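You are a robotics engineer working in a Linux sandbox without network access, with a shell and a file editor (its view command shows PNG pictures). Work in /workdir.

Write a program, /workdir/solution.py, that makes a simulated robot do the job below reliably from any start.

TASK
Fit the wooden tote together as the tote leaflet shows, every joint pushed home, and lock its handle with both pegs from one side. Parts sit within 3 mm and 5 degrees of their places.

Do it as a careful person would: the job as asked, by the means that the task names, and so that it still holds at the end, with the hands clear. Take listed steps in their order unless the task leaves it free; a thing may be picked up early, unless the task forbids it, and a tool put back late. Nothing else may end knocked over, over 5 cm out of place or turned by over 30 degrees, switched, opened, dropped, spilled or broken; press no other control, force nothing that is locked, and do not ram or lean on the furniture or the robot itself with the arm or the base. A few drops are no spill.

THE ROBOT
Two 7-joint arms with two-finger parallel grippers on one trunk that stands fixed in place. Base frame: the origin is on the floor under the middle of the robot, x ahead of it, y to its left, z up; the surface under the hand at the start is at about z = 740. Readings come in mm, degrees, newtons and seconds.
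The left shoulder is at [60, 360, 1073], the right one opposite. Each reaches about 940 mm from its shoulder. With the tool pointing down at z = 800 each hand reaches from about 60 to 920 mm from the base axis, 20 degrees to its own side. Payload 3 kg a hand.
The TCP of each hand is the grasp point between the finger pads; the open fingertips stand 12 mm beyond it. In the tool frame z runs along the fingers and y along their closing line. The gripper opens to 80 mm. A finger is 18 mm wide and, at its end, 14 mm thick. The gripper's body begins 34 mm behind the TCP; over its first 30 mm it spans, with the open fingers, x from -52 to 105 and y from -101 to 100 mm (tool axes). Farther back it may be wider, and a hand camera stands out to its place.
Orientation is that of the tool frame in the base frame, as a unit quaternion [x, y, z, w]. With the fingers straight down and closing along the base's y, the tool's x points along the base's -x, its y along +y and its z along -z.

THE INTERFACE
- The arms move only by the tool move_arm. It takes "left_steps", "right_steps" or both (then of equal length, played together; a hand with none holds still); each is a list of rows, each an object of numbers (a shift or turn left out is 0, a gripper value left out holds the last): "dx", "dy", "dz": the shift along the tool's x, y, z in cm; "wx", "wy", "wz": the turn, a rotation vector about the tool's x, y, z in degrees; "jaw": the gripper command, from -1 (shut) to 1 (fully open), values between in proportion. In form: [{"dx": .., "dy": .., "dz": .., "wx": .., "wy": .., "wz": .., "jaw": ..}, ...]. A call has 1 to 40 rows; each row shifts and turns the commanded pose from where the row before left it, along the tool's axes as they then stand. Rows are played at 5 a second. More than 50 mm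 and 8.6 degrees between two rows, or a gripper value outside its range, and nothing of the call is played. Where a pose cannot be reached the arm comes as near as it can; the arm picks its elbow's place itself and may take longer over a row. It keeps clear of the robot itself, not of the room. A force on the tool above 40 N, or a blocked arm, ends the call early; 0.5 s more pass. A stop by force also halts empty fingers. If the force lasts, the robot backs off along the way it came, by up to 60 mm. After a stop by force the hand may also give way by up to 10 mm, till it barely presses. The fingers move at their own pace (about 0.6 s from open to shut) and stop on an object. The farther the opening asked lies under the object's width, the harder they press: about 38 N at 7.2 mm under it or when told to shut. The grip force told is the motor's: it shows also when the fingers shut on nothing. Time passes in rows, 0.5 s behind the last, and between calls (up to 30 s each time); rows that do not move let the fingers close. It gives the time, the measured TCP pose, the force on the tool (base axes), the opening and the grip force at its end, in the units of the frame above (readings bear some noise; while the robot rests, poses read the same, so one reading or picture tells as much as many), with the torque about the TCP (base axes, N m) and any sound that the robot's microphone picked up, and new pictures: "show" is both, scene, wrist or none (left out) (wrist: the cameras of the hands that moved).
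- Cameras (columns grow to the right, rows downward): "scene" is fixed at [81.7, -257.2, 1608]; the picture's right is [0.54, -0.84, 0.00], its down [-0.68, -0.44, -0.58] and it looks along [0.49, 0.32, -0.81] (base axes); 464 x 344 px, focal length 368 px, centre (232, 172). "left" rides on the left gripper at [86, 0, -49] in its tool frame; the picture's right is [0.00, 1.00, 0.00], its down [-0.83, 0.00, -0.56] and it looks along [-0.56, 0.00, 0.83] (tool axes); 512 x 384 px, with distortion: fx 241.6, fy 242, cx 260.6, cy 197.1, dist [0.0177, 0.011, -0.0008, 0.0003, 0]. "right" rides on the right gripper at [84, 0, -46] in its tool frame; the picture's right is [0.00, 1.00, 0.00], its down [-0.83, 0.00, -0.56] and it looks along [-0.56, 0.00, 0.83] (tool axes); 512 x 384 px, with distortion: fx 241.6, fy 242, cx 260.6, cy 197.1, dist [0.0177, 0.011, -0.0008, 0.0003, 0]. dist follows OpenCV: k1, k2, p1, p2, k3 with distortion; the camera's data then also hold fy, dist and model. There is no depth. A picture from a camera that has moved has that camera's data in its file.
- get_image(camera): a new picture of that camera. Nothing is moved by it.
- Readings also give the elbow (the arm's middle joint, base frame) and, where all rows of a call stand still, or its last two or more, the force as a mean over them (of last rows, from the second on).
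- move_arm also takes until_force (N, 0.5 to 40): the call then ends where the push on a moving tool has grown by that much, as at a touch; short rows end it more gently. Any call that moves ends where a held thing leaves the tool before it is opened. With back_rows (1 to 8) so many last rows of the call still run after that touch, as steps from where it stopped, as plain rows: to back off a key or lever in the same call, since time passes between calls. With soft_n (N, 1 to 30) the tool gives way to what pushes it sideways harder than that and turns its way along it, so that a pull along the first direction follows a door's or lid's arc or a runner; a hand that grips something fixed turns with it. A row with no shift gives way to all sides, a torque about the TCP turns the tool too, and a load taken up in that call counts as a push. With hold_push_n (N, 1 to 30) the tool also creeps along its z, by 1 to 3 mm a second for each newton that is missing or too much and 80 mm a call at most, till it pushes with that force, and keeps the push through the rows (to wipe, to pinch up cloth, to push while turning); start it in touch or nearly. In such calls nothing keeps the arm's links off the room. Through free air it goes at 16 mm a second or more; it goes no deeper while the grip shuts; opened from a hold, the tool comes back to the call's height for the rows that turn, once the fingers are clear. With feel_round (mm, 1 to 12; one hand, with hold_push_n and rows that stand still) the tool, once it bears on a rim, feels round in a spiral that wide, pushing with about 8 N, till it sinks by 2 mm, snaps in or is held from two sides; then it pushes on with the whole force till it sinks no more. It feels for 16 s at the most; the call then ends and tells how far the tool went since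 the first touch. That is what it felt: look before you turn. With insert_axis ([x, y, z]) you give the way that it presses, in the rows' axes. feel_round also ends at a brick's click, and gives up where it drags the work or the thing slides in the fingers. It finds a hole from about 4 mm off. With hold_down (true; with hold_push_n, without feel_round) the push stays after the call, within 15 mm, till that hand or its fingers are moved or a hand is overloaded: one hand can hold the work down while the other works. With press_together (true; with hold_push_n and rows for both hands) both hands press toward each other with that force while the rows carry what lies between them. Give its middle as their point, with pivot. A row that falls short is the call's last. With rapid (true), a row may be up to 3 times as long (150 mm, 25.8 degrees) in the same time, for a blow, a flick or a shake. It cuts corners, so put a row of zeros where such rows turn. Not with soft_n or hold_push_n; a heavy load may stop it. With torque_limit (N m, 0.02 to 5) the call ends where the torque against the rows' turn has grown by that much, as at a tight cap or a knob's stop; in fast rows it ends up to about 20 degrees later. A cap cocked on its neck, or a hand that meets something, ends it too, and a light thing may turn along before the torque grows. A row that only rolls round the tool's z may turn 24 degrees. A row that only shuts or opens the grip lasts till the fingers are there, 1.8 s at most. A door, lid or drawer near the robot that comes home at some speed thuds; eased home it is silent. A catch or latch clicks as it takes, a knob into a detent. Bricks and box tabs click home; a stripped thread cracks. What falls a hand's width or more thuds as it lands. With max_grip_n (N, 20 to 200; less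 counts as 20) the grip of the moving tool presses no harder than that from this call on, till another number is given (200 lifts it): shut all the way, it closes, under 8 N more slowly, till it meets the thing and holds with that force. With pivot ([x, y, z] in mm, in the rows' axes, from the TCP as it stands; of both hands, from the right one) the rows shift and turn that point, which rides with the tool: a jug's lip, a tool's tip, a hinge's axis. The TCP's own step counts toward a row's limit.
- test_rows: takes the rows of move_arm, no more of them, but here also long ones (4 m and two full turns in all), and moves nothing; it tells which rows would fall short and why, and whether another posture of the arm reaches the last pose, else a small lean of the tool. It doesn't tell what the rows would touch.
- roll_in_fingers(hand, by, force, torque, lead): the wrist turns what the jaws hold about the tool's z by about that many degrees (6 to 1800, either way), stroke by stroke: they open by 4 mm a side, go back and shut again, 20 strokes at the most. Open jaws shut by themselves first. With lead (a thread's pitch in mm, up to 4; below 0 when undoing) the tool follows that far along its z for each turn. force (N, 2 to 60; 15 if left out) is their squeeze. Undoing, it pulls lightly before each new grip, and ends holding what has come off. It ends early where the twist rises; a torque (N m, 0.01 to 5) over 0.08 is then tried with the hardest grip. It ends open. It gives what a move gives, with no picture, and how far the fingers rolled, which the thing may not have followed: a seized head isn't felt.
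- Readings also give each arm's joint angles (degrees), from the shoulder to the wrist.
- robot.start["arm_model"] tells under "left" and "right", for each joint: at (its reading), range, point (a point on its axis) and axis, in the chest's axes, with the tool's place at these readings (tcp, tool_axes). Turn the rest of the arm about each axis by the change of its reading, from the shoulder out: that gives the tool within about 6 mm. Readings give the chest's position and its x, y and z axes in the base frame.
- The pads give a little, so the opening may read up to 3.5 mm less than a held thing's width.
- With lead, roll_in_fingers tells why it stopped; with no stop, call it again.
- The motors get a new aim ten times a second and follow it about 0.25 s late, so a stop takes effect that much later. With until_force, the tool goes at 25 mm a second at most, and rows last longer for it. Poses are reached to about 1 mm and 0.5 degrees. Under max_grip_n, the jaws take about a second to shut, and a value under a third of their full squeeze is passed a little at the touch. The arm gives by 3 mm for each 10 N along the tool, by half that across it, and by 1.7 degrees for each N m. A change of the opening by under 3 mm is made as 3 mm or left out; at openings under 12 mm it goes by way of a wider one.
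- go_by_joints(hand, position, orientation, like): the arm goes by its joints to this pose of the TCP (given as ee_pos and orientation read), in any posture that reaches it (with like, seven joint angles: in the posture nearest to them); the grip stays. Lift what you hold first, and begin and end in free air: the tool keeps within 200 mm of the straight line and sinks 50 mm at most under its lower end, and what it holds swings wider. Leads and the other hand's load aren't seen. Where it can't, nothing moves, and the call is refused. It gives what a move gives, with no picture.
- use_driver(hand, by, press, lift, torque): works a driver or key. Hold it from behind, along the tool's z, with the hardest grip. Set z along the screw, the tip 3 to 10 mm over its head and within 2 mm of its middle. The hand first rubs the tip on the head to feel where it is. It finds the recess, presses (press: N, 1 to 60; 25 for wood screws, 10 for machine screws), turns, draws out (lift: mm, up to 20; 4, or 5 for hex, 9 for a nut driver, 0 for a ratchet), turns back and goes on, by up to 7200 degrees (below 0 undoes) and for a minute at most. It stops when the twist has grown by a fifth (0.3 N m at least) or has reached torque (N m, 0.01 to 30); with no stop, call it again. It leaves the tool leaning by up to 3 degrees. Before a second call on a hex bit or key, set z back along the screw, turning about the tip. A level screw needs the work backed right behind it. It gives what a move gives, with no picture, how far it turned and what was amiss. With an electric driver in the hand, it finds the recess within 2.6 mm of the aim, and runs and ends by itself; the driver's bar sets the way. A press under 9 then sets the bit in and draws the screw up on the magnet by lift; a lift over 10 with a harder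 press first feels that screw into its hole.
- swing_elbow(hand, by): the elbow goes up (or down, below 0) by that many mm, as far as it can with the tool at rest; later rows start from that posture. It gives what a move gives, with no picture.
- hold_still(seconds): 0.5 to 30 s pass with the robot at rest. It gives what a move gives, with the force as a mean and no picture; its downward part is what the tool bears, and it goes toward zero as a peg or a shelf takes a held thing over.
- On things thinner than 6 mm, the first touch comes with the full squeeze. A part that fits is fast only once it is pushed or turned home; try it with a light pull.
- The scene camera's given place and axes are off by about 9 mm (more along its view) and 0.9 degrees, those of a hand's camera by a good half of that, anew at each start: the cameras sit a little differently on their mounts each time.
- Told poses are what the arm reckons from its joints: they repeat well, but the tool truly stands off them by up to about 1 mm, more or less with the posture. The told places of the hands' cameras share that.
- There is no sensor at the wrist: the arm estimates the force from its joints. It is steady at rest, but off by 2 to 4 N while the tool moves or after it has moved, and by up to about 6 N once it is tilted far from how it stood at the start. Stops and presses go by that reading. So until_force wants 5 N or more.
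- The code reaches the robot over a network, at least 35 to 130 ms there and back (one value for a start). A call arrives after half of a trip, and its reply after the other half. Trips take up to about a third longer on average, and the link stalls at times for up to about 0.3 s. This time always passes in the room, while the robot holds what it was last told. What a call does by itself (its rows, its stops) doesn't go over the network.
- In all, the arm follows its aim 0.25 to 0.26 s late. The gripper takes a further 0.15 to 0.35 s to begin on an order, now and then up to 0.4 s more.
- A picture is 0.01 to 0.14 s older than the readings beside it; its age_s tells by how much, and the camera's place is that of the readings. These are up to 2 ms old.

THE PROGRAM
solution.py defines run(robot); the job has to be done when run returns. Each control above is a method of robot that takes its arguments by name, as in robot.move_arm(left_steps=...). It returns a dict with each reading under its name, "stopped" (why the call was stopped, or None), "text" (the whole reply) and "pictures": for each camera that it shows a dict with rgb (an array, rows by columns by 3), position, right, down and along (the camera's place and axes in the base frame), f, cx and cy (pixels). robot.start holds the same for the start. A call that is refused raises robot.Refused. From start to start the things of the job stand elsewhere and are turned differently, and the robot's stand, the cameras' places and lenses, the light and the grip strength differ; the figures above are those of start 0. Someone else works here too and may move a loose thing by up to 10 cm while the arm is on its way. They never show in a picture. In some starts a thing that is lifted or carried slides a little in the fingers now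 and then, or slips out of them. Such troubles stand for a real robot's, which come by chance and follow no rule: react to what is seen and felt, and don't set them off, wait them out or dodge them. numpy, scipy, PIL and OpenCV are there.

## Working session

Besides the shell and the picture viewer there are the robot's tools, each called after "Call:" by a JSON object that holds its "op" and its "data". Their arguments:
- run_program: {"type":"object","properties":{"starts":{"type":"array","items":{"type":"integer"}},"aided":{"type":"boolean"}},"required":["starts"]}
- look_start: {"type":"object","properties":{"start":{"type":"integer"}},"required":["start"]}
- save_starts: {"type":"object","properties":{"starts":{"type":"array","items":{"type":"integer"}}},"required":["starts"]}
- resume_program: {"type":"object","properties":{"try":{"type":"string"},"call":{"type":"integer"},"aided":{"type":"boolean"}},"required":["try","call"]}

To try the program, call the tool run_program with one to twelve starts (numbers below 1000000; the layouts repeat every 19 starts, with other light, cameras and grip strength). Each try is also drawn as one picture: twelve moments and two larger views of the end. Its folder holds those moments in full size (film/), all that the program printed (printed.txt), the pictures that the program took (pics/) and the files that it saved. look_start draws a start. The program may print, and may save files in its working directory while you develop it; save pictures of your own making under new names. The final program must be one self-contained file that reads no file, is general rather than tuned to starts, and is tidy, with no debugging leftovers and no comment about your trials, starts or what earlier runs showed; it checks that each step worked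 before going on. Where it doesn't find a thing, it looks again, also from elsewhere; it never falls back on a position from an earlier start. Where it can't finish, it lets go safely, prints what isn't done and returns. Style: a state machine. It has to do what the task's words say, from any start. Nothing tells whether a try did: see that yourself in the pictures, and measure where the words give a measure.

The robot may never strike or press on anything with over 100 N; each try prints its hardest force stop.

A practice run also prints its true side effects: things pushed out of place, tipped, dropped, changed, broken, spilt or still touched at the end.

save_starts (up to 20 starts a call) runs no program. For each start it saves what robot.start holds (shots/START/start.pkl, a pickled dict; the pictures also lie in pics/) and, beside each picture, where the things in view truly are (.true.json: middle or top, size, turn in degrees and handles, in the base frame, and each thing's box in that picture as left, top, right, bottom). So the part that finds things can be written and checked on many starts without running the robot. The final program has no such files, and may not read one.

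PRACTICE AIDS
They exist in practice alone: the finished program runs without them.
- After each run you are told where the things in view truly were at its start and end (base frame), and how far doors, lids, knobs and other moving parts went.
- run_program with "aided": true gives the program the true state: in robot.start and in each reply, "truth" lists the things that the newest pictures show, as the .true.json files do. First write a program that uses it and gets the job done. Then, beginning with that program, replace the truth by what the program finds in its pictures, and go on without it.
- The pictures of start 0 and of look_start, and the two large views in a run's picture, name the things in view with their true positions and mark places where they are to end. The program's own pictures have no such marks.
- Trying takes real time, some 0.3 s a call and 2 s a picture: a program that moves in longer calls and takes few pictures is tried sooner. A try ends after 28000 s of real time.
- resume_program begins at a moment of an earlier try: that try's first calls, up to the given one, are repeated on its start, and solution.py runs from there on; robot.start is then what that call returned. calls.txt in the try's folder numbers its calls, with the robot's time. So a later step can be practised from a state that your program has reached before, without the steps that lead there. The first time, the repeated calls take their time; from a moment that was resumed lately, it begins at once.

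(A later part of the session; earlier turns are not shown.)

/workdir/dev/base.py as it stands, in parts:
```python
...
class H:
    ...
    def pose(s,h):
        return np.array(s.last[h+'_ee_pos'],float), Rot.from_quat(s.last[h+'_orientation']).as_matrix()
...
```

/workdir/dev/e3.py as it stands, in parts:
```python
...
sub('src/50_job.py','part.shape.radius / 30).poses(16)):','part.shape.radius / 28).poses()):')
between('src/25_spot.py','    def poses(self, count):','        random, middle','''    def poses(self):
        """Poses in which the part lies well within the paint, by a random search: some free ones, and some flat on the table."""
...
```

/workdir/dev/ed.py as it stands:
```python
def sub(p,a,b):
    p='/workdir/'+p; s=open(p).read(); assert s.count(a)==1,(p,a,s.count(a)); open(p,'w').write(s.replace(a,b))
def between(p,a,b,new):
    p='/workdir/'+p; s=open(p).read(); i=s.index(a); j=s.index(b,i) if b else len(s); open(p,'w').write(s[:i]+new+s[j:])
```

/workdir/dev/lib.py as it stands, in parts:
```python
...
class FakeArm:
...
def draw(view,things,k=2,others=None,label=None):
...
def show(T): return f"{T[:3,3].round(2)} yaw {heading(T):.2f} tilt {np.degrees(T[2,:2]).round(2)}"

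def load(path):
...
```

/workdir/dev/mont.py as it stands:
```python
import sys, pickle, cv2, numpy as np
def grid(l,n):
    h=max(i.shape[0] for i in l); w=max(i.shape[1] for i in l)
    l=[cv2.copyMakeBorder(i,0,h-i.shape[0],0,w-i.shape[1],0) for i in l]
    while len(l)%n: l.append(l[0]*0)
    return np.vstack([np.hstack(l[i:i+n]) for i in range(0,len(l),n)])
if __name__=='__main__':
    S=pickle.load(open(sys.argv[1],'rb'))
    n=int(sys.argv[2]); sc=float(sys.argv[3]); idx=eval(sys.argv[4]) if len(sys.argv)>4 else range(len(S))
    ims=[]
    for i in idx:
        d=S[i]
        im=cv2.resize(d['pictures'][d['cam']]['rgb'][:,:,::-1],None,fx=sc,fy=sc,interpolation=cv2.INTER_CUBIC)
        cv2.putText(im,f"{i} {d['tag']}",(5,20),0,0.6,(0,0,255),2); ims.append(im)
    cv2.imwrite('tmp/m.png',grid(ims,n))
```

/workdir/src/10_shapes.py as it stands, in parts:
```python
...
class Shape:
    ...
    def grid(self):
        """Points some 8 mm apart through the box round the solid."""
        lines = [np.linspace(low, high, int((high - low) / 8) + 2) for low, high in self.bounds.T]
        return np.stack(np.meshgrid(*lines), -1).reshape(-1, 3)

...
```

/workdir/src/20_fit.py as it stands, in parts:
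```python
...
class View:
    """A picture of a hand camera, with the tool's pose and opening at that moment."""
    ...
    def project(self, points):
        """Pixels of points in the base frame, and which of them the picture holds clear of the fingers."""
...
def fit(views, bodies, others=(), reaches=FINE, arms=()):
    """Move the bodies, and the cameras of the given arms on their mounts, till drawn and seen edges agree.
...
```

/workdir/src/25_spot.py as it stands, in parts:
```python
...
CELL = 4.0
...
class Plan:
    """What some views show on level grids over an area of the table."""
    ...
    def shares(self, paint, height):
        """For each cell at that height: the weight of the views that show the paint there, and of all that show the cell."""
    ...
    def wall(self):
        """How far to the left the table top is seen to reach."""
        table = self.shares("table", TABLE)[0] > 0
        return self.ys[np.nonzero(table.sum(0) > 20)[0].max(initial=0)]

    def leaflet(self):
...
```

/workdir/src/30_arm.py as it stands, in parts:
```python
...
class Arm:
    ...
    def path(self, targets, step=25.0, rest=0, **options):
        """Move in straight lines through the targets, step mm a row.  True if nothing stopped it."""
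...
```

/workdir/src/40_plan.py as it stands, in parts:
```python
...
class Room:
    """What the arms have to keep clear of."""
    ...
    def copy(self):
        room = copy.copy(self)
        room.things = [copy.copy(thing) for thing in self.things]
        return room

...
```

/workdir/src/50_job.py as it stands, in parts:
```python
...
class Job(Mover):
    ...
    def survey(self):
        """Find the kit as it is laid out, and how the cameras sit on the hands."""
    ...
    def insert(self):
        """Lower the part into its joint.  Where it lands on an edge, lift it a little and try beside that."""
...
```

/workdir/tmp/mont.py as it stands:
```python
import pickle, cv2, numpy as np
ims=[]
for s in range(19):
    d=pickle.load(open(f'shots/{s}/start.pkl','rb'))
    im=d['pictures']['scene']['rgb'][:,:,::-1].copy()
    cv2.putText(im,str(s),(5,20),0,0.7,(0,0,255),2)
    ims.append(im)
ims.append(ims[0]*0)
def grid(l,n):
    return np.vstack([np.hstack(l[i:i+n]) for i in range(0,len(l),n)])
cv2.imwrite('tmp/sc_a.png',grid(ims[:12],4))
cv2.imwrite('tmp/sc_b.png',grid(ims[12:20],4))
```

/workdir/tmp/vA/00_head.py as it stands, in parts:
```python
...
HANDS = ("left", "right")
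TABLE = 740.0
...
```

```bash
cd /workdir/dev && cat > t49.py <<'EOF'
from lib import *
def told(b): return ''
def check(t): return ''
S=pickle.load(open('/workdir/tmp/surveys.pkl','rb'))
keys=sorted(S)[int(sys.argv[1])::2] if sys.argv[1] in '01' else map(int,sys.argv[1].split(','))
_spot=Plan.spot; SP=[]
def spot(s,things,count=3):
    r=_spot(s,things,count); SP.append((things[0].kind,r)); return r
Plan.spot=spot
for s in keys:
    D=S[s][0]; A={}; V=[]; t0=time.time(); SP.clear()
    for d in D:
        a=A.setdefault(d['hand'],FakeArm(d['hand'])); a.hand=d['hand']; a.told_mount=d['told']; a.mount=d['told'].copy()
        p=dict(d['picture']); p['rgb']=cv2.imdecode(p['rgb'],1) if p['rgb'].ndim<3 else p['rgb']; V.append(View(a,p,d['tool'],d['gap']))
    J=object.__new__(Job); J.arms=[A[h] for h in HANDS]; J.room=Room([]); J.start_views=V[:2]; J.rounds=[V[2:8]]
    J.scan=lambda s: J.rounds.pop(0)
    M=[]; log=lambda *a: M.append(np.round(a[1],2)) if a[0]=='survey' else 0
    try: J.survey()
    except IndexError as e: print('FAIL',end=' ')
    marg=[]
    for k,r in SP:
        t=next(t for t in J.room.things if t.kind==k); good=[sc for sc,p in r if np.linalg.norm((p-t.pose)[:2,3])<18]; bad=[sc for sc,p in r if np.linalg.norm((p-t.pose)[:2,3])>=45]
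        marg.append(f'{max(good,default=0):.2f}/{max(bad,default=0):.2f}')
    print(s,*M,*marg,J.room.wall,J.room.leaflet,flush=True)
EOF
export OMP_NUM_THREADS=1 OPENBLAS_NUM_THREADS=1; (python t49.py 0 > ../tmp/s0.txt 2>&1 &) ; timeout 570 python t49.py 1 > ../tmp/s1.txt 2>&1; sort -n ../tmp/s0.txt ../tmp/s1.txt
```

```text
  find floor m 0.81/1186 [ 5.3  0.9  0.1 -0.  -0.2 -2.3] 
  find floor m 0.82/1962 [-2.4  1.7 -0.1 -0.   0.1 -2.3] 
  find floor m 0.85/2630 [-1.5  4.3 -0.1  0.   0.   0.1] 
  find floor m 0.85/2661 [ 2.5 -3.8  0.   0.   0.   0.2] 
  find floor m 0.86/1862 [-3.5 -3.3  0.   0.  -0.  -1.4] 
  find floor m 0.86/2704 [-1.2  0.7  0.2  0.1 -0.   0.3] 
  find floor m 0.87/1647 [ 8.2 -5.3  0.2  0.1 -0.2  1. ] 
  find floor m 0.87/1865 [ 2.3 -5.7 -0.1 -0.  -0.1 -1.6] 
  find floor m 0.87/2592 [-6.4 -5.1 -0.4  0.2 -0.1 -1.4] 
  find floor m 0.88/2114 [ 1.2 -1.6 -0.   0.   0.  -2.5] 
  find floor m 0.88/2170 [ 4.4 -8.3 -0.  -0.   0.1  0.4] 
  find floor m 0.88/2235 [ 1.5 -1.8  0.1 -0.  -0.  -2.6] 
  find floor m 0.88/2280 [-1.7  1.   0.1 -0.  -0.  -2.5] 
  find floor m 0.88/2493 [-5.  -0.5 -0.   0.  -0.  -1.5] 
  find floor m 0.89/1344 [-5.5 -2.8  0.1 -0.  -0.2 -0.6] 
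  find floor m 0.89/1810 [ 1.6  6.4  0.2  0.1  0.  -1.5] 
  find floor m 0.89/2075 [ 2.2  4.4  0.4 -0.   0.  -3.4] 
  find floor m 0.89/2603 [-1.7  4.3 -0.3  0.1 -0.   1.4] 
  find floor m 0.90/1779 [ 4.6  4.3 -0.3  0.  -0.1  0.3] 
  find floor m 0.90/1816 [ 2.4  1.4 -0.2  0.  -0.   0.2] 
  find floor m 0.90/1915 [ 2.4  1.5  0.3  0.  -0.   0.2] 
  find floor m 0.90/2038 [-0.1  0.9 -0.1  0.  -0.   2.6] 
  find floor m 0.90/2612 [ 1.9  4.5 -0.4  0.1 -0.   1.3] 
  find floor m 0.91/1467 [-6.3  0.3  0.1  0.   0.  -0.4] 
  find floor m 0.91/1604 [-0.7 -2.3 -0.1 -0.  -0.1  1.2] 
  find floor m 0.91/2109 [ 0.8  4.7 -0.3 -0.   0.   2.7] 
  find floor m 0.91/2219 [-5.2 -2.3  0.4 -0.1 -0.  -1.4] 
  find floor m 0.91/2316 [-5.6 -1.7 -0.  -0.   0.  -1.3] 
  find floor m 0.92/1583 [ 1.9 -0.9 -0.1  0.   0.2 -0.3] 
  find floor m 0.92/1704 [-3.8 -0.3  0.4 -0.   0.   1.3] 
  find floor m 0.92/1765 [-0.5  0.1  0.  -0.  -0.   1.4] 
  find floor m 0.92/1844 [-0.1 -5.2  0.3 -0.  -0.  -1.8] 
  find floor m 0.92/2220 [-0.7 -1.3 -0.6 -0.   0.   1. ] 
  find floor m 0.92/2232 [ 1.9  2.   0.   0.  -0.   0.8] 
  find floor m 0.92/2400 [-5.4  5.8 -0.3  0.  -0.  -1.3] 
  find floor m 0.93/1211 [ 7.6 -3.8 -0.2 -0.   0.1 -2.7] 
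  find floor m 0.93/1427 [-6.4  0.5  0.1 -0.1 -0.  -0.5] 
  find floor m 0.93/1707 [ 3.3 -3.4 -0.1  0.   0.  -2.3] 
  find floor m 0.93/2150 [-0.7 -2.1 -0.2 -0.  -0.  -1.4] 
  find floor m 0.93/2261 [-4.7 -0.3  0.  -0.1  0.1 -1.2] 
  find floor m 0.93/2308 [-0.4 -2.6 -0.2  0.  -0.  -1.2] 
  find floor m 0.93/2329 [-3.9 -0.6  0.1 -0.  -0.  -1.2] 
  find floor m 0.94/1354 [ 1.6 -4.6 -0.   0.  -0.  -0.4] 
  find floor m 0.94/1479 [-7.5 -2.1  0.2  0.  -0.   0.8] 
  find floor m 0.94/1678 [-0.9  1.1 -0.2 -0.   0.   1.4] 
  find floor m 0.94/1791 [-0.1  0.3  0.3 -0.  -0.  -2. ] 
  find floor m 0.94/1877 [-2.3  2.7  0.   0.1 -0.  -2.1] 
  find floor m 0.94/1945 [ 1.  -1.7  0.2 -0.   0.   0.4] 
  find floor m 0.94/2274 [ 1.7 -1.8  0.2  0.  -0.1 -1.2] 
  find floor m 0.95/1676 [ 3.6 -1.1  0.1 -0.  -0.   1.5] 
  find floor m 0.95/2418 [-2.5  3.   0.1  0.  -0.  -1.1] 
  find floor m 0.96/1446 [-3.  -2.   0.  -0.  -0.   1.2] 
  find floor m 0.97/1574 [ 3.1 -2.2  0.   0.1 -0.   1.4] 
  find handle m 0.47/1497 [ 0.  0.  0. -0.  0.  0.] 
  find handle m 0.56/1304 [-0.6 -2.3  0.3 -0.  -0.1  0.7] 
  find handle m 0.61/1310 [-0.  0.  0. -0.  0.  0.] 
  find handle m 0.63/1438 [ 0.1 -3.   0.2 -0.  -0.   1.6] 
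  find handle m 0.77/1570 [ 0. -0.  0.  0. -0.  0.] 
  find handle m 0.78/1190 [ 0.  0.  0. -0.  0.  0.] 
  find handle m 0.79/1229 [ 0.  0.  0.  0. -0.  0.] 
  find handle m 0.80/1781 [0. 0. 0. 0. 0. 0.] 
  find handle m 0.85/1669 [ 0.  0.  0. -0. -0.  0.] 
  find handle m 0.85/1862 [ 0.  0.  0.  0.  0. -0.] 
  find handle m 0.86/1460 [ 0.  0. -0.  0.  0.  0.] 
  find handle m 0.87/1613 [ 0.  0.  0.  0. -0.  0.] 
  find handle m 0.87/1814 [ 0. -0. -0. -0. -0.  0.] 
  find handle m 0.89/1452 [-25.7  -0.3  -0.3   0.   -0.    0.1] 
  find handle m 0.89/1644 [-0.  0.  0. -0.  0. -0.] 
  find handle m 0.90/1637 [0. 0. 0. 0. 0. 0.] 
  find handle m 0.90/1751 [ 0. -0.  0. -0. -0. -0.] 
  find handle m 0.92/1499 [ 0.  0. -0. -0. -0. -0.] 
  find handle m 0.92/1630 [-0. -0.  0. -0. -0. -0.] 
  find handle m 0.92/1730 [-0. -0.  0. -0. -0.  0.] 
  find handle m 0.92/1806 [ 0.  0.  0.  0.  0. -0.] 
  find handle m 0.92/1833 [ 0.  0.  0.  0. -0.  0.] 
  find handle m 0.93/1602 [ 0. -0.  0. -0. -0.  0.] 
  find handle m 0.93/1662 [-0. -0.  0.  0.  0. -0.] 
  find handle m 0.93/1667 [-0.  0. -0.  0. -0. -0.] 
  find handle m 0.93/1725 [ 0.  0.  0.  0. -0. -0.] 
  find handle m 0.93/1744 [-0.  0.  0.  0. -0.  0.] 
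  find handle m 0.93/1750 [ 0.  0.  0.  0. -0.  0.] 
  find handle m 0.93/1778 [ 0.  0.  0. -0.  0.  0.] 
  find handle m 0.94/1591 [ 0.  0.  0. -0. -0.  0.] 
  find handle m 0.94/1633 [ 0.  0.  0. -0.  0. -0.] 
  find handle m 0.94/1656 [-0.  0.  0.  0. -0. -0.] 
  find handle m 0.94/1680 [ 0.  0. -0.  0.  0.  0.] 
  find handle m 0.94/1727 [-0.  0.  0.  0.  0.  0.] 
  find handle m 0.94/1751 [-0.  0.  0.  0.  0. -0.] 
  find handle m 0.94/1755 [ 0.  0.  0. -0.  0.  0.] 
  find handle m 0.95/1421 [ 0. -0. -0. -0.  0. -0.] 
  find handle m 0.95/1468 [-25.6  -0.2   0.   -0.    0.   -0.1] 
  find handle m 0.95/1539 [ 0.  0.  0. -0. -0.  0.] 
  find handle m 0.95/1600 [ 0.  0.  0. -0. -0.  0.] 
  find handle m 0.95/1738 [ 0.  0.  0. -0.  0. -0.] 
  find handle m 0.95/1756 [ 0.  0.  0. -0.  0. -0.] 
  find handle m 0.95/1821 [-0.  0.  0.  0.  0. -0.] 
  find handle m 0.96/1554 [ 0.  0.  0. -0.  0. -0.] 
  find handle m 0.96/1608 [-0. -0. -0. -0. -0.  0.] 
  find handle m 0.96/1638 [-0.  0.  0. -0. -0. -0.] 
  find handle m 0.96/1686 [-0.  0.  0.  0.  0.  0.] 
  find handle m 0.96/1724 [-0.  0.  0. -0. -0.  0.] 
  find handle m 0.96/1734 [ 0.  0.  0. -0.  0. -0.] 
  find handle m 0.96/1804 [ 0.  0.  0.  0. -0.  0.] 
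  find handle m 0.97/1594 [-0. -0.  0. -0. -0.  0.] 
  find handle m 0.97/1644 [ 0.  0.  0.  0. -0.  0.] 
  find handle m 0.97/1698 [ 0.  0.  0.  0. -0. -0.] 
  find lid m 0.71/964 [-0.  0.  0. -0.  0. -0.] 
  find lid m 0.78/1127 [-0.  0.  0.  0.  0. -0.] 
  find lid m 0.78/1133 [ 0.  0.  0. -0. -0. -0.] 
  find lid m 0.78/1188 [-0.  0. -0. -0.  0. -0.] 
  find lid m 0.79/1137 [ 0. -0.  0. -0. -0.  0.] 
  find lid m 0.79/1187 [-0.  0.  0. -0.  0. -0.] 
  find lid m 0.79/1232 [0. 0. 0. 0. 0. 0.] 
  find lid m 0.79/1257 [ 0.  0.  0. -0. -0.  0.] 
  find lid m 0.80/1143 [ 0.  0.  0. -0. -0. -0.] 
  find lid m 0.80/1227 [ 0.  0.  0. -0. -0.  0.] 
  find lid m 0.80/1293 [ 0.  0.  0. -0. -0. -0.] 
  find lid m 0.80/1452 [ 0. -0.  0.  0.  0.  0.] 
  find lid m 0.81/1226 [ 0.  0.  0.  0. -0. -0.] 
  find lid m 0.81/1258 [ 0.  0.  0. -0.  0. -0.] 
  find lid m 0.81/1267 [0. 0. 0. 0. 0. 0.] 
  find lid m 0.81/1338 [-0.  0.  0.  0. -0. -0.] 
  find lid m 0.81/1503 [-0.  0.  0. -0.  0.  0.] 
  find lid m 0.81/953 [ 0.  0.  0. -0.  0. -0.] 
  find lid m 0.82/1052 [ 0.  0.  0. -0. -0.  0.] 
  find lid m 0.82/1150 [-0.  0.  0. -0.  0.  0.] 
  find lid m 0.82/1228 [ 0.  0.  0. -0. -0. -0.] 
  find lid m 0.82/1230 [-0.  0. -0. -0. -0. -0.] 
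  find lid m 0.82/1300 [ 0.  0. -0. -0. -0.  0.] 
  find lid m 0.82/1410 [ 0.  0. -0.  0. -0. -0.] 
  find lid m 0.82/1413 [ 0.  0.  0.  0. -0.  0.] 
  find lid m 0.82/1507 [-0. -0.  0. -0.  0.  0.] 
  find lid m 0.82/952 [ 0.  0.  0.  0.  0. -0.] 
  find lid m 0.83/1086 [ 0.  0. -0.  0.  0.  0.] 
  find lid m 0.83/1258 [0. 0. 0. 0. 0. 0.] 
  find lid m 0.83/1289 [ 0.  0.  0.  0. -0.  0.] 
  find lid m 0.83/1364 [ 0.  0.  0.  0.  0. -0.] 
  find lid m 0.83/925 [ 0. -0.  0. -0.  0.  0.] 
  find lid m 0.84/1143 [-0.  0.  0.  0.  0.  0.] 
  find lid m 0.84/1230 [ 0.  0. -0. -0. -0. -0.] 
  find lid m 0.84/1362 [-0.  0.  0. -0. -0.  0.] 
  find lid m 0.84/1466 [-0.  0.  0. -0.  0. -0.] 
  find lid m 0.85/1138 [-0. -0.  0.  0. -0.  0.] 
  find lid m 0.85/1203 [-0. -0.  0. -0. -0.  0.] 
  find lid m 0.85/1233 [ 0. -0.  0. -0. -0.  0.] 
  find lid m 0.85/1279 [-0.  0.  0. -0. -0.  0.] 
  find lid m 0.85/1407 [ 0. -0.  0.  0. -0. -0.] 
  find lid m 0.85/1539 [ 0.  0.  0. -0. -0.  0.] 
  find lid m 0.86/1181 [ 0.  0. -0.  0. -0.  0.] 
  find lid m 0.86/1217 [-0.  0.  0.  0.  0. -0.] 
  find lid m 0.86/1278 [ 0.  0.  0. -0. -0. -0.] 
  find lid m 0.86/1311 [-0.  0.  0.  0.  0.  0.] 
  find lid m 0.86/967 [ 0.  0.  0. -0. -0. -0.] 
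  find lid m 0.87/1297 [-0.  0.  0.  0. -0.  0.] 
  find lid m 0.87/1365 [ 0.  0.  0. -0.  0. -0.] 
  find lid m 0.87/1372 [ 0. -0.  0.  0.  0. -0.] 
  find lid m 0.88/1212 [ 0.  0. -0. -0.  0.  0.] 
  find lid m 0.88/1328 [-0.  0.  0. -0.  0.  0.] 
  find lid m 0.89/1456 [ 0.  0.  0.  0. -0. -0.] 
  find long stand m 0.79/3596 [-0. -0.  0. -0. -0. -0.] 
  find long stand m 0.80/3799 [ 0.  0.  0.  0. -0. -0.] 
  find long stand m 0.80/4197 [-0.  0.  0. -0. -0.  0.] 
  find long stand m 0.81/1841 [ 0.  0. -0.  0. -0. -0.] 
  find long stand m 0.81/3503 [-0.  0.  0.  0. -0.  0.] 
  find long stand m 0.81/3536 [-0.  0.  0. -0.  0. -0.] 
  find long stand m 0.81/3761 [-0.  0.  0.  0. -0.  0.] 
  find long stand m 0.82/2064 [-0.  0.  0.  0.  0. -0.] 
  find long stand m 0.82/3706 [-0.  0. -0. -0. -0. -0.] 
  find long stand m 0.82/3970 [ 0. -0.  0. -0.  0. -0.] 
  find long stand m 0.82/3973 [ 0.  0.  0.  0. -0. -0.] 
  find long stand m 0.82/3998 [ 0. -0.  0. -0. -0. -0.] 
  find long stand m 0.82/4240 [-0.  0.  0. -0. -0. -0.] 
  find long stand m 0.83/3401 [ 0.  0.  0.  0.  0. -0.] 
  find long stand m 0.83/3489 [ 0. -0. -0. -0.  0.  0.] 
  find long stand m 0.83/3715 [ 0.  0.  0.  0. -0. -0.] 
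  find long stand m 0.83/3839 [ 0.  0.  0. -0.  0. -0.] 
  find long stand m 0.84/3036 [ 0. -0.  0.  0. -0.  0.] 
  find long stand m 0.84/3804 [-0. -0.  0.  0. -0. -0.] 
  find long stand m 0.85/2183 [ 0.  0. -0.  0. -0.  0.] 
  find long stand m 0.85/2701 [ 0. -0.  0. -0. -0.  0.] 
  find long stand m 0.85/3235 [ 0.  0.  0. -0.  0.  0.] 
  find long stand m 0.85/3651 [ 0.  0.  0. -0.  0. -0.] 
  find long stand m 0.85/3691 [-0.  0. -0. -0.  0.  0.] 
  find long stand m 0.85/3770 [ 0.  0.  0. -0. -0. -0.] 
  find long stand m 0.85/4180 [0. 0. 0. 0. 0. 0.] 
  find long stand m 0.86/3364 [ 0.  0.  0. -0.  0. -0.] 
  find long stand m 0.86/3910 [ 0.  0.  0. -0. -0.  0.] 
  find long stand m 0.86/4109 [ 0. -0. -0. -0. -0. -0.] 
  find long stand m 0.86/4339 [ 0.  0.  0.  0. -0. -0.] 
  find long stand m 0.87/2338 [-0. -0.  0. -0.  0.  0.] 
  find long stand m 0.87/3304 [-0. -0.  0. -0.  0.  0.] 
  find long stand m 0.87/3460 [ 0.  0.  0. -0.  0.  0.] 
  find long stand m 0.87/3692 [ 0. -0. -0. -0. -0.  0.] 
  find long stand m 0.87/3858 [ 0.  0.  0. -0.  0.  0.] 
  find long stand m 0.87/3991 [ 0. -0.  0. -0.  0. -0.] 
  find long stand m 0.87/4077 [0. 0. 0. 0. 0. 0.] 
  find long stand m 0.87/4762 [ 0.  0. -0. -0.  0.  0.] 
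  find long stand m 0.88/1738 [ 0.  0. -0. -0.  0. -0.] 
  find long stand m 0.88/3253 [ 0.  0.  0.  0. -0.  0.] 
  find long stand m 0.88/3308 [ 0.  0.  0.  0. -0. -0.] 
  find long stand m 0.88/3354 [ 0. -0.  0. -0. -0.  0.] 
  find long stand m 0.88/3371 [ 0.  0. -0.  0.  0. -0.] 
  find long stand m 0.88/4884 [-0. -0.  0. -0. -0.  0.] 
  find long stand m 0.89/3020 [-0.  0.  0. -0. -0.  0.] 
  find long stand m 0.89/3043 [-0. -0. -0. -0. -0.  0.] 
  find long stand m 0.89/3448 [ 0. -0.  0.  0. -0. -0.] 
  find long stand m 0.89/3502 [-0.  0.  0.  0.  0.  0.] 
  find long stand m 0.89/3719 [-0.  0.  0.  0.  0. -0.] 
  find long stand m 0.90/2936 [ 0.  0.  0. -0. -0. -0.] 
  find long stand m 0.90/3440 [ 0. -0. -0.  0.  0. -0.] 
  find long stand m 0.90/3528 [0. 0. 0. 0. 0. 0.] 
  find long stand m 0.90/3758 [-0.  0.  0.  0. -0.  0.] 
  find peg rest m 0.71/2412 [ 0. -0.  0. -0.  0. -0.] 
  find peg rest m 0.78/1798 [ 0. -0. -0.  0. -0.  0.] 
  find peg rest m 0.78/1971 [ 0. -0.  0.  0.  0. -0.] 
  find peg rest m 0.78/2405 [0. 0. 0. 0. 0. 0.] 
  find peg rest m 0.81/1677 [-0.  0.  0. -0. -0. -0.] 
  find peg rest m 0.82/1163 [-0.  0.  0.  0. -0.  0.] 
  find peg rest m 0.82/1260 [ 0.  0. -0.  0. -0. -0.] 
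  find peg rest m 0.82/1370 [ 0.  0.  0. -0. -0.  0.] 
  find peg rest m 0.82/2337 [ 0.  0.  0. -0.  0.  0.] 
  find peg rest m 0.83/1519 [ 0. -0.  0. -0. -0. -0.] 
  find peg rest m 0.83/1574 [ 0.  0.  0. -0.  0.  0.] 
  find peg rest m 0.83/1960 [ 0.  0.  0. -0. -0. -0.] 
  find peg rest m 0.83/2409 [ 0.   0.2  0.2 -0.   0.  -0.1] 
  find peg rest m 0.84/1346 [ 0. -0. -0. -0.  0. -0.] 
  find peg rest m 0.84/1836 [ 0. -0.  0. -0. -0. -0.] 
  find peg rest m 0.84/2155 [ 0.  0. -0.  0. -0. -0.] 
  find peg rest m 0.84/2215 [-0.  0.  0. -0. -0.  0.] 
  find peg rest m 0.85/1306 [ 0.  0.  0. -0.  0. -0.] 
  find peg rest m 0.85/1533 [-0.  0.  0.  0.  0.  0.] 
  find peg rest m 0.85/2189 [0. 0. 0. 0. 0. 0.] 
  find peg rest m 0.86/1117 [-0.  0.  0. -0.  0. -0.] 
  find peg rest m 0.86/1902 [ 0. -0.  0. -0. -0. -0.] 
  find peg rest m 0.86/1909 [0. 0. 0. 0. 0. 0.] 
  find peg rest m 0.86/2237 [ 0.  0.  0.  0. -0.  0.] 
  find peg rest m 0.86/2267 [ 0.  0.  0. -0. -0. -0.] 
  find peg rest m 0.87/1142 [ 0. -0.  0. -0. -0. -0.] 
  find peg rest m 0.87/1251 [ 0.  0.  0. -0.  0.  0.] 
  find peg rest m 0.87/1435 [ 0.  0.  0.  0. -0.  0.] 
  find peg rest m 0.87/1469 [-0. -0.  0. -0.  0. -0.] 
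  find peg rest m 0.87/1631 [ 0.  0.  0. -0.  0. -0.] 
  find peg rest m 0.87/1901 [-0.  0.  0. -0. -0.  0.] 
  find peg rest m 0.87/1938 [-0.  0.  0.  0.  0.  0.] 
  find peg rest m 0.87/2094 [-0.  0.  0.  0. -0.  0.] 
  find peg rest m 0.87/2333 [-0.  0.  0.  0.  0. -0.] 
  find peg rest m 0.88/1272 [ 0. -0.  0.  0.  0. -0.] 
  find peg rest m 0.88/1385 [ 0.  0.  0.  0. -0. -0.] 
  find peg rest m 0.88/1506 [ 0. -0.  0.  0. -0.  0.] 
  find peg rest m 0.88/1792 [-0.  0. -0.  0. -0.  0.] 
  find peg rest m 0.88/1983 [ 0.  0.  0.  0. -0.  0.] 
  find peg rest m 0.88/2040 [ 0.  0. -0.  0.  0. -0.] 
  find peg rest m 0.88/2246 [ 0.  0.  0. -0.  0. -0.] 
  find peg rest m 0.89/1322 [-0.  0.  0. -0. -0.  0.] 
  find peg rest m 0.89/1477 [ 0. -0.  0.  0.  0. -0.] 
  find peg rest m 0.89/1939 [ 0.  0.  0.  0.  0. -0.] 
  find peg rest m 0.89/1984 [ 0.  0.  0. -0.  0.  0.] 
  find peg rest m 0.89/2027 [ 0.  0.  0. -0.  0.  0.] 
  find peg rest m 0.89/2077 [ 0.  0.  0.  0. -0. -0.] 
  find peg rest m 0.89/2086 [ 0.  0.  0.  0. -0. -0.] 
  find peg rest m 0.90/1215 [-0.  0.  0.  0. -0.  0.] 
  find peg rest m 0.90/1973 [-0. -0.  0. -0. -0. -0.] 
  find peg rest m 0.90/2158 [ 0. -0.  0. -0. -0. -0.] 
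  find peg rest m 0.91/1174 [ 0. -0.  0. -0. -0. -0.] 
  find peg rest m 0.91/1941 [-0.  0.  0. -0. -0.  0.] 
  find short stand m 0.67/6286 [-0. -0.  0. -0. -0. -0.] 
  find short stand m 0.83/5241 [ 0.  0.  0. -0.  0. -0.] 
  find short stand m 0.83/5603 [ 0.  0.  0. -0.  0.  0.] 
  find short stand m 0.85/5331 [ 0. -0.  0.  0.  0.  0.] 
  find short stand m 0.87/4429 [ 0.  0.  0. -0.  0. -0.] 
  find short stand m 0.87/5490 [-0. -0.  0.  0. -0.  0.] 
  find short stand m 0.87/5625 [ 0.  0.  0.  0.  0. -0.] 
  find short stand m 0.88/4884 [ 0.  0.  0.  0.  0. -0.] 
  find short stand m 0.88/5381 [ 0. -0.  0. -0. -0.  0.] 
  find short stand m 0.88/6378 [ 0. -0.  0. -0. -0. -0.] 
< truncated lines 276-290 >
.../5195 [ 0.  0.  0.  0. -0. -0.] 
  find short stand m 0.91/5283 [ 0.  0.  0.  0. -0.  0.] 
  find short stand m 0.91/5292 [ 0.  0.  0.  0. -0.  0.] 
  find short stand m 0.91/5523 [ 0.  0.  0. -0.  0.  0.] 
  find short stand m 0.91/5558 [ 0.  0.  0.  0.  0. -0.] 
  find short stand m 0.92/4605 [ 0.  0.  0.  0. -0.  0.] 
  find short stand m 0.92/4784 [ 0.  0.  0. -0.  0.  0.] 
  find short stand m 0.92/4802 [-0.  0.  0. -0. -0. -0.] 
  find short stand m 0.92/4836 [-0.  0.  0. -0.  0. -0.] 
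  find short stand m 0.92/5107 [ 0.  0.  0.  0.  0. -0.] 
  find short stand m 0.92/5135 [0. 0. 0. 0. 0. 0.] 
  find short stand m 0.92/5156 [ 0.  0.  0.  0. -0. -0.] 
  find short stand m 0.92/5186 [ 0. -0.  0. -0. -0.  0.] 
  find short stand m 0.92/5347 [ 0.  0.  0.  0.  0. -0.] 
  find short stand m 0.92/5462 [-0.  0.  0.  0. -0.  0.] 
  find short stand m 0.92/5731 [0. 0. 0. 0. 0. 0.] 
  find short stand m 0.92/5822 [ 0.  0.  0.  0.  0. -0.] 
  find short stand m 0.92/6127 [ 0.  0. -0.  0. -0.  0.] 
  find short stand m 0.92/6216 [ 0. -0.  0. -0. -0. -0.] 
  find short stand m 0.92/6254 [-0.  0.  0.  0. -0. -0.] 
  find short stand m 0.93/4472 [ 0.  0.  0. -0. -0. -0.] 
  find short stand m 0.93/4834 [ 0. -0.  0. -0.  0.  0.] 
  find short stand m 0.93/5078 [ 0.  0.  0.  0.  0. -0.] 
  find short stand m 0.93/5323 [0. 0. 0. 0. 0. 0.] 
  find short stand m 0.93/5747 [0. 0. 0. 0. 0. 0.] 
  find short stand m 0.93/6136 [ 0.  0.  0. -0. -0.  0.] 
  find short stand m 0.93/6278 [ 0.  0.  0. -0.  0. -0.] 
  find short stand m 0.94/4374 [-0.  0.  0.  0. -0. -0.] 
  find short stand m 0.94/5094 [-0.  0. -0. -0.  0.  0.] 
FAIL 46 0.94/0.54 0.40/0.25 0.49/0.30 0.70/0.34 0.80/0.46 0.82/0.67 540 820
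FAIL 78 0.91/0.54 0.24/0.21 0.58/0.38 0.73/0.29 0.87/0.46 0.91/0.74 540 820
survey [np.float64(0.85), np.float64(0.86), np.float64(0.91), np.float64(0.89), np.float64(0.79), np.float64(0.84)] [array([ 1.24, -2.19, -5.76]), array([ 1.65, -2.02, 11.08])]
survey [np.float64(0.85), np.float64(0.88), np.float64(0.93), np.float64(0.87), np.float64(0.87), np.float64(0.96)] [array([-1.16,  5.33, 13.23]), array([-4.94, -1.23, -5.42])]
survey [np.float64(0.85), np.float64(0.89), np.float64(0.92), np.float64(0.89), np.float64(0.81), np.float64(0.86)] [array([ 2.17,  4.4 , -6.71]), array([-0.62, -7.19,  3.58])]
survey [np.float64(0.86), np.float64(0.85), np.float64(0.91), np.float64(0.83), np.float64(0.85), np.float64(0.93)] [array([-4.74,  4.22, -0.48]), array([-0.06, -1.71,  7.9 ])]
survey [np.float64(0.86), np.float64(0.85), np.float64(0.91), np.float64(0.86), np.float64(0.86), np.float64(0.97)] [array([ 1.4, -1.4, -8.6]), array([ -1.93,   1.85, -12.95])]
survey [np.float64(0.86), np.float64(0.86), np.float64(0.92), np.float64(0.85), np.float64(0.87), np.float64(0.96)] [array([ 1.97, -0.36,  5.27]), array([-1.97,  3.24, -2.8 ])]
survey [np.float64(0.86), np.float64(0.9), np.float64(0.94), np.float64(0.9), np.float64(0.84), np.float64(0.86)] [array([-6.26, -2.35,  6.07]), array([-0.83,  2.27,  6.76])]
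survey [np.float64(0.87), np.float64(0.81), np.float64(0.89), np.float64(0.84), np.float64(0.78), np.float64(0.91)] [array([-4.67, -0.01,  1.88]), array([ 0.87,  4.06, 13.31])]
survey [np.float64(0.88), np.float64(0.82), np.float64(0.91), np.float64(0.86), np.float64(0.79), np.float64(0.61)] [array([-4.74, -1.62, -3.13]), array([ 0.03, -1.53, -6.06])]
survey [np.float64(0.88), np.float64(0.84), np.float64(0.91), np.float64(0.83), np.float64(0.8), np.float64(0.91)] [array([-4.88, -1.02,  7.61]), array([ 1.66, -2.57, -0.6 ])]
survey [np.float64(0.88), np.float64(0.9), np.float64(0.91), np.float64(0.87), np.float64(0.81), np.float64(0.95)] [array([ 1.69,  0.41, -3.2 ]), array([ 3.64, -2.92,  2.89])]
survey [np.float64(0.89), np.float64(0.81), np.float64(0.9), np.float64(0.84), np.float64(0.81), np.float64(0.94)] [array([ 1.4 , -2.03,  9.25]), array([-3.48,  2.68, -5.91])]
survey [np.float64(0.89), np.float64(0.83), np.float64(0.89), np.float64(0.84), np.float64(0.81), np.float64(0.95)] [array([ 1.36, -2.23, -2.49]), array([-1.21, -5.22,  1.68])]
survey [np.float64(0.89), np.float64(0.84), np.float64(0.9), np.float64(0.87), np.float64(0.79), np.float64(0.89)] [array([ 6.92, -4.19, -2.19]), array([ 1.02, -0.12, -1.24])]
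survey [np.float64(0.89), np.float64(0.87), np.float64(0.87), np.float64(0.87), np.float64(0.8), np.float64(0.79)] [array([ 3.42, -1.34, -6.74]), array([-3.89,  1.54, -1.63])]
survey [np.float64(0.89), np.float64(0.87), np.float64(0.92), np.float64(0.87), np.float64(0.79), np.float64(0.96)] [array([ 1.93, -0.54,  0.07]), array([-5.45, -4.81,  0.13])]
survey [np.float64(0.89), np.float64(0.88), np.float64(0.92), np.float64(0.9), np.float64(0.82), np.float64(0.94)] [array([0.22, 1.43, 7.29]), array([ 9.6 , -0.32,  9.46])]
survey [np.float64(0.9), np.float64(0.82), np.float64(0.91), np.float64(0.84), np.float64(0.87), np.float64(0.96)] [array([-3.32, -2.4 , 12.7 ]), array([-5.63, -0.74, -1.35])]
survey [np.float64(0.9), np.float64(0.85), np.float64(0.9), np.float64(0.88), np.float64(0.87), np.float64(0.96)] [array([-0.22,  1.36,  0.18]), array([ 0.97, -0.25,  4.3 ])]
survey [np.float64(0.9), np.float64(0.85), np.float64(0.93), np.float64(0.88), np.float64(0.87), np.float64(0.97)] [array([-0.26, -4.61, -6.01]), array([-1.54, -2.78, -1.12])]
survey [np.float64(0.9), np.float64(0.88), np.float64(0.9), np.float64(0.87), np.float64(0.81), np.float64(0.78)] [array([ 3.22, -3.57,  8.22]), array([ 3.87, -1.94, -3.56])]
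survey [np.float64(0.9), np.float64(0.88), np.float64(0.92), np.float64(0.88), np.float64(0.85), np.float64(0.95)] [array([-1.91,  1.77,  0.65]), array([-3.28,  6.92,  3.2 ])]
survey [np.float64(0.9), np.float64(0.88), np.float64(0.93), np.float64(0.91), np.float64(0.88), np.float64(0.96)] [array([ 7.13, -1.98, -0.1 ]), array([-0.73, -4.79,  3.84])]
survey [np.float64(0.9), np.float64(0.89), np.float64(0.93), np.float64(0.89), np.float64(0.87), np.float64(0.92)] [array([-3.78,  2.11, -3.01]), array([ 0.68, -2.17,  0.95])]
survey [np.float64(0.91), np.float64(0.83), np.float64(0.9), np.float64(0.86), np.float64(0.83), np.float64(0.96)] [array([ 1.08, -6.58,  6.51]), array([-5.14,  3.9 , -9.81])]
survey [np.float64(0.91), np.float64(0.84), np.float64(0.93), np.float64(0.88), np.float64(0.82), np.float64(0.94)] [array([ 3.23, -1.  , -2.19]), array([ 1.58, -1.56, -8.36])]
survey [np.float64(0.91), np.float64(0.87), np.float64(0.94), np.float64(0.89), np.float64(0.82), np.float64(0.95)] [array([ 4.74, -2.47,  2.34]), array([ 0.46, -2.44, -2.98])]
survey [np.float64(0.91), np.float64(0.88), np.float64(0.92), np.float64(0.88), np.float64(0.82), np.float64(0.94)] [array([-1.51, -5.96, 14.55]), array([-2.03, -4.23, -3.97])]
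survey [np.float64(0.92), np.float64(0.81), np.float64(0.91), np.float64(0.88), np.float64(0.79), np.float64(0.94)] [array([ 4.15,  1.76, -2.23]), array([  1.67,  -1.49, -10.26])]
survey [np.float64(0.92), np.float64(0.86), np.float64(0.91), np.float64(0.86), np.float64(0.81), np.float64(0.96)] [array([-5.5 , -1.82,  2.28]), array([ 0.5 , -1.28,  7.49])]
survey [np.float64(0.92), np.float64(0.86), np.float64(0.93), np.float64(0.88), np.float64(0.82), np.float64(0.91)] [array([-4.07, -3.49, -7.78]), array([ 2.35,  3.32, -7.16])]
survey [np.float64(0.92), np.float64(0.87), np.float64(0.9), np.float64(0.83), np.float64(0.84), np.float64(0.93)] [array([ 0.7 ,  3.64, -4.86]), array([6.73, 3.34, 2.82])]
survey [np.float64(0.92), np.float64(0.9), np.float64(0.94), np.float64(0.92), np.float64(0.85), np.float64(0.97)] [array([-3.06, -2.08, -3.77]), array([-0.86,  5.44,  2.32])]
survey [np.float64(0.93), np.float64(0.81), np.float64(0.92), np.float64(0.84), np.float64(0.85), np.float64(0.96)] [array([ 2.33, -2.25, 10.39]), array([ 1.21, -2.31,  3.37])]
survey [np.float64(0.93), np.float64(0.83), np.float64(0.92), np.float64(0.89), np.float64(0.81), np.float64(0.94)] [array([-2.45, -2.16,  6.5 ]), array([2.56, 0.67, 3.9 ])]
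survey [np.float64(0.93), np.float64(0.85), np.float64(0.93), np.float64(0.86), np.float64(0.79), np.float64(0.92)] [array([0.18, 0.17, 4.72]), array([ 1.32, -6.64, 15.29])]
survey [np.float64(0.93), np.float64(0.87), np.float64(0.93), np.float64(0.87), np.float64(0.87), np.float64(0.93)] [array([ 1.12, -0.05,  5.53]), array([-3.87,  0.34,  4.93])]
survey [np.float64(0.93), np.float64(0.89), np.float64(0.92), np.float64(0.88), np.float64(0.83), np.float64(0.95)] [array([-1.85,  5.55, -8.75]), array([-0.74,  6.44, -3.79])]
survey [np.float64(0.93), np.float64(0.89), np.float64(0.92), np.float64(0.89), np.float64(0.86), np.float64(0.91)] [array([ 3.26,  4.92, 13.72]), array([-0.57,  5.05, -7.47])]
survey [np.float64(0.93), np.float64(0.89), np.float64(0.93), np.float64(0.89), np.float64(0.83), np.float64(0.93)] [array([-1.98,  1.9 , -0.63]), array([-2.38, -5.13,  4.15])]
survey [np.float64(0.93), np.float64(0.89), np.float64(0.94), np.float64(0.88), np.float64(0.81), np.float64(0.95)] [array([-1.86, -3.22, -2.24]), array([-0.18,  0.2 , -1.99])]
survey [np.float64(0.93), np.float64(0.9), np.float64(0.92), np.float64(0.89), np.float64(0.82), np.float64(0.94)] [array([-3.9 , -1.22, -0.36]), array([-2.42,  1.13,  1.43])]
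survey [np.float64(0.94), np.float64(0.82), np.float64(0.88), np.float64(0.81), np.float64(0.81), np.float64(0.48)] [array([ -2.13,  -1.16, -11.28]), array([-0.64, -1.19, -8.45])]
survey [np.float64(0.94), np.float64(0.84), np.float64(0.93), np.float64(0.84), np.float64(0.84), np.float64(0.96)] [array([-5.06,  1.4 , -2.51]), array([ 2.18,  0.55, -8.51])]
survey [np.float64(0.94), np.float64(0.85), np.float64(0.91), np.float64(0.88), np.float64(0.83), np.float64(0.97)] [array([-0.98,  1.58, 12.13]), array([ 3.  ,  1.25, 11.22])]
survey [np.float64(0.94), np.float64(0.85), np.float64(0.92), np.float64(0.84), np.float64(0.85), np.float64(0.97)] [array([ 0.85,  3.53, -9.78]), array([ 3.67,  4.33, -8.98])]
survey [np.float64(0.94), np.float64(0.85), np.float64(0.93), np.float64(0.84), np.float64(0.84), np.float64(0.96)] [array([ 3.79,  1.39, -3.1 ]), array([ 4.33,  3.36, -7.62])]
survey [np.float64(0.94), np.float64(0.86), np.float64(0.93), np.float64(0.9), np.float64(0.83), np.float64(0.93)] [array([ 3.27, -0.96,  3.65]), array([-2.34,  1.95, -2.65])]
survey [np.float64(0.95), np.float64(0.83), np.float64(0.92), np.float64(0.87), np.float64(0.85), np.float64(0.94)] [array([-0.75,  2.45, -6.42]), array([-6.13, -1.48,  2.04])]
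survey [np.float64(0.95), np.float64(0.87), np.float64(0.94), np.float64(0.86), np.float64(0.9), np.float64(0.95)] [array([ 1.18,  0.96, -4.58]), array([ 1.42, -0.53,  4.04])]
survey [np.float64(0.95), np.float64(0.88), np.float64(0.93), np.float64(0.87), np.float64(0.81), np.float64(0.95)] [array([-5.45,  1.05,  1.75]), array([ 1.42, -3.27,  1.31])]
survey [np.float64(0.96), np.float64(0.83), np.float64(0.92), np.float64(0.83), np.float64(0.86), np.float64(0.93)] [array([ 0.37, -6.88,  9.16]), array([-5.64,  4.95,  0.89])]
survey [np.float64(0.96), np.float64(0.9), np.float64(0.94), np.float64(0.91), np.float64(0.86), np.float64(0.95)] [array([ 6.06, -3.18, 11.  ]), array([ 4.01, -2.7 ,  6.73])]
19 0.95/0.55 0.36/0.22 0.53/0.36 0.82/0.34 0.90/0.45 0.95/0.78 652.0 848.0
22 0.96/0.70 0.42/0.26 0.54/0.34 0.76/0.49 0.86/0.49 0.88/0.71 652.0 852.0
23 0.95/0.52 0.47/0.24 0.56/0.38 0.72/0.43 0.86/0.42 0.83/0.67 600.0 848.0
24 0.96/0.56 0.32/0.21 0.49/0.32 0.77/0.34 0.77/0.40 0.77/0.63 648.0 904.0
25 0.91/0.54 0.54/0.33 0.51/0.35 0.77/0.47 0.87/0.47 0.89/0.73 604.0 848.0
26 0.93/0.53 0.53/0.31 0.55/0.38 0.74/0.45 0.88/0.54 0.85/0.67 548.0 844.0
27 0.89/0.55 0.40/0.24 0.50/0.31 0.71/0.35 0.79/0.47 0.79/0.64 600.0 896.0
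28 0.91/0.55 0.47/0.26 0.57/0.38 0.71/0.45 0.88/0.49 0.83/0.67 836.0 852.0
29 0.95/0.55 0.53/0.30 0.57/0.37 0.73/0.40 0.84/0.43 0.89/0.73 700.0 848.0
30 0.93/0.55 0.60/0.41 0.42/0.25 0.70/0.58 0.87/0.43 0.60/0.49 548.0 856.0
31 0.89/0.67 0.41/0.23 0.53/0.36 0.73/0.38 0.85/0.40 0.90/0.74 652.0 848.0
32 0.90/0.49 0.45/0.26 0.53/0.34 0.74/0.48 0.87/0.50 0.87/0.70 652.0 848.0
41 0.96/0.70 0.41/0.25 0.53/0.33 0.74/0.47 0.88/0.48 0.88/0.71 652.0 852.0
42 0.95/0.53 0.49/0.26 0.55/0.36 0.76/0.44 0.87/0.43 0.85/0.67 600.0 848.0
43 0.95/0.56 0.32/0.21 0.50/0.31 0.78/0.33 0.79/0.46 0.77/0.62 652.0 900.0
44 0.88/0.55 0.53/0.31 0.51/0.36 0.74/0.50 0.89/0.46 0.85/0.71 600.0 848.0
47 0.84/0.60 0.46/0.25 0.60/0.39 0.71/0.43 0.87/0.49 0.85/0.69 652.0 852.0
48 0.93/0.58 0.52/0.30 0.57/0.37 0.74/0.41 0.83/0.47 0.89/0.75 700.0 852.0
51 0.94/0.52 0.46/0.27 0.53/0.34 0.75/0.49 0.89/0.53 0.88/0.70 652.0 848.0
52 0.93/0.52 0.56/0.34 0.55/0.37 0.68/0.44 0.85/0.46 0.84/0.65 600.0 856.0
53 0.96/0.60 0.45/0.26 0.46/0.30 0.77/0.36 0.87/0.43 0.61/0.47 652.0 904.0
55 0.93/0.57 0.46/0.26 0.51/0.35 0.72/0.38 0.89/0.49 0.88/0.68 652.0 848.0
58 0.95/0.55 0.31/0.21 0.57/0.38 0.81/0.32 0.85/0.44 0.91/0.72 748.0 848.0
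60 0.95/0.57 0.40/0.27 0.53/0.34 0.73/0.43 0.89/0.46 0.90/0.72 652.0 852.0
64 0.97/0.56 0.52/0.30 0.56/0.38 0.72/0.43 0.89/0.50 0.90/0.71 552.0 844.0
66 0.90/0.56 0.48/0.28 0.57/0.37 0.74/0.48 0.86/0.46 0.86/0.72 648.0 848.0
70 0.90/0.51 0.46/0.28 0.53/0.34 0.76/0.47 0.87/0.51 0.89/0.71 648.0 848.0
71 0.94/0.55 0.57/0.34 0.56/0.37 0.70/0.45 0.87/0.49 0.85/0.66 600.0 856.0
72 0.94/0.58 0.43/0.26 0.44/0.30 0.75/0.34 0.84/0.48 0.60/0.47 652.0 904.0
73 0.92/0.53 0.42/0.26 0.49/0.30 0.75/0.51 0.84/0.46 0.85/0.68 700.0 900.0
74 0.94/0.55 0.49/0.28 0.52/0.37 0.69/0.39 0.87/0.50 0.89/0.69 648.0 844.0
77 0.94/0.55 0.30/0.21 0.56/0.39 0.82/0.31 0.88/0.45 0.89/0.71 752.0 852.0
100 0.92/0.56 0.34/0.21 0.48/0.32 0.80/0.33 0.71/0.45 0.77/0.66 648.0 904.0
101 0.90/0.55 0.54/0.33 0.50/0.35 0.77/0.45 0.88/0.45 0.89/0.70 604.0 848.0
102 0.94/0.55 0.52/0.31 0.55/0.37 0.69/0.43 0.88/0.48 0.92/0.73 548.0 844.0
103 0.91/0.54 0.42/0.24 0.49/0.31 0.72/0.34 0.82/0.42 0.85/0.70 600.0 896.0
104 0.91/0.57 0.46/0.26 0.55/0.35 0.74/0.46 0.85/0.45 0.82/0.67 852.0 852.0
105 0.92/0.54 0.51/0.29 0.56/0.36 0.74/0.42 0.81/0.44 0.87/0.73 704.0 852.0
106 0.97/0.57 0.60/0.40 0.45/0.26 0.75/0.57 0.87/0.46 0.63/0.52 548.0 856.0
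107 0.91/0.53 0.43/0.23 0.55/0.38 0.75/0.39 0.88/0.44 0.95/0.77 648.0 844.0
108 0.93/0.49 0.46/0.28 0.52/0.33 0.76/0.48 0.86/0.51 0.86/0.69 652.0 848.0
109 0.93/0.54 0.56/0.34 0.56/0.36 0.69/0.42 0.86/0.48 0.85/0.66 604.0 856.0
110 0.93/0.57 0.45/0.27 0.46/0.29 0.77/0.35 0.83/0.47 0.67/0.53 648.0 904.0
111 0.92/0.54 0.41/0.27 0.49/0.31 0.74/0.50 0.86/0.52 0.84/0.66 700.0 896.0
112 0.95/0.56 0.50/0.30 0.52/0.37 0.73/0.40 0.90/0.49 0.86/0.68 652.0 848.0
113 0.96/0.55 0.42/0.27 0.55/0.36 0.72/0.41 0.86/0.44 0.92/0.74 652.0 848.0
114 0.96/0.56 0.35/0.22 0.53/0.37 0.76/0.35 0.88/0.47 0.93/0.76 652.0 848.0
115 0.87/0.59 0.29/0.21 0.57/0.38 0.80/0.32 0.85/0.45 0.88/0.71 752.0 848.0
116 0.86/0.54 0.28/0.20 0.56/0.37 0.73/0.28 0.85/0.40 0.85/0.72 748.0 848.0
117 0.96/0.56 0.44/0.26 0.53/0.34 0.77/0.44 0.86/0.48 0.89/0.71 656.0 852.0
119 0.96/0.55 0.34/0.22 0.49/0.32 0.79/0.32 0.79/0.44 0.78/0.64 648.0 904.0
```

```bash
cd /workdir && python - <<'EOF'
import sys; sys.path.insert(0,'dev')
from ed import *
sub('src/25_spot.py','''        table = self.shares("table", TABLE)[0] > 0
        return self.ys[np.nonzero(table.sum(0) > 20)[0].max(initial=0)]
''','''        beyond = (np.sum(self.shares("table", TABLE)[0] > 0, 0) < 20) & (self.ys > 400)
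        return self.ys[np.nonzero(beyond)[0].min(initial=len(self.ys) - 1)] - CELL
''')
sub('dev/t49.py',"def told(b): return ''\n","G=fit.__globals__\n")
sub('dev/t49.py',"M=[]; log=lambda *a: M.append(np.round(a[1],2)) if a[0]=='survey' else 0","M=[]; G['log']=lambda *a: M.append(np.round(a[1],2)) if a[0]=='survey' else 0")
open('dev/t49.py','a').write("""    if len(sys.argv)>2:
        t=next(t for t in J.room.things if t.kind==sys.argv[2]); ims=[]
        for v in V:
            if v.project(t.pose[None,:3,3])[1][0]:
                u=v.project(t.pose[None,:3,3])[0][0]*2; im=np.pad(draw(v,[t],2,J.room.things),((200,200),(250,250),(0,0))); ims.append(im[int(u[1]):int(u[1])+400,int(u[0]):int(u[0])+500])
        cv2.imwrite(f'../tmp/m{s}.png',grid(ims[:6],3)); print(show(t.pose),[(round(a,2),show(b)) for a,b in dict(SP)[t.kind][:3]],[show(p) for k,p in S[s][1] if k==t.kind])
""")
EOF
cd dev; python t49.py 46,78 handle 2>&1 | cut -c1-420; python t49.py 28,104 | cut -c1-200; python -c "
import cv2,numpy as np
cv2.imwrite('../tmp/m.png',np.vstack([cv2.imread(f'../tmp/m{s}.png')[:800] for s in (46,78)]))"
```

```text
FAIL 46 [0.88 0.82 0.91 0.86 0.79 0.61] 0.94/0.54 0.40/0.25 0.49/0.30 0.70/0.34 0.80/0.46 0.82/0.67 540 820
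[808.86 -38.55 755.49] yaw 85.22 tilt [0.1  0.01] [(np.float64(0.82), '[812. -36.   0.] yaw 90.00 tilt [0. 0.]'), (np.float64(0.73), '[812. -12.   0.] yaw 90.00 tilt [0. 0.]'), (np.float64(0.7), '[812. -60.   0.] yaw 90.00 tilt [0. 0.]')] ['[819.53 -38.25 755.53] yaw 90.89 tilt [ 0.03 -0.01]']
FAIL 78 [0.94 0.82 0.88 0.81 0.81 0.48] 0.91/0.54 0.24/0.21 0.58/0.38 0.73/0.29 0.87/0.46 0.91/0.74 540 820
[749.09  24.92 755.55] yaw 92.37 tilt [-0.02  0.06] [(np.float64(0.91), '[756.  28.   0.] yaw 90.00 tilt [0. 0.]'), (np.float64(0.82), '[756.  52.   0.] yaw 90.00 tilt [0. 0.]'), (np.float64(0.82), '[756.   4.   0.] yaw 90.00 tilt [0. 0.]')] ['[759.22  -6.46 755.49] yaw 86.37 tilt [0.01 0.03]']
28 [0.95 0.83 0.92 0.87 0.85 0.94] 0.91/0.55 0.47/0.26 0.57/0.38 0.71/0.45 0.88/0.49 0.83/0.67 652.0 852.0
104 [0.86 0.85 0.91 0.83 0.85 0.93] 0.91/0.57 0.46/0.26 0.55/0.35 0.74/0.46 0.85/0.45 0.82/0.67 652.0 852.0
```

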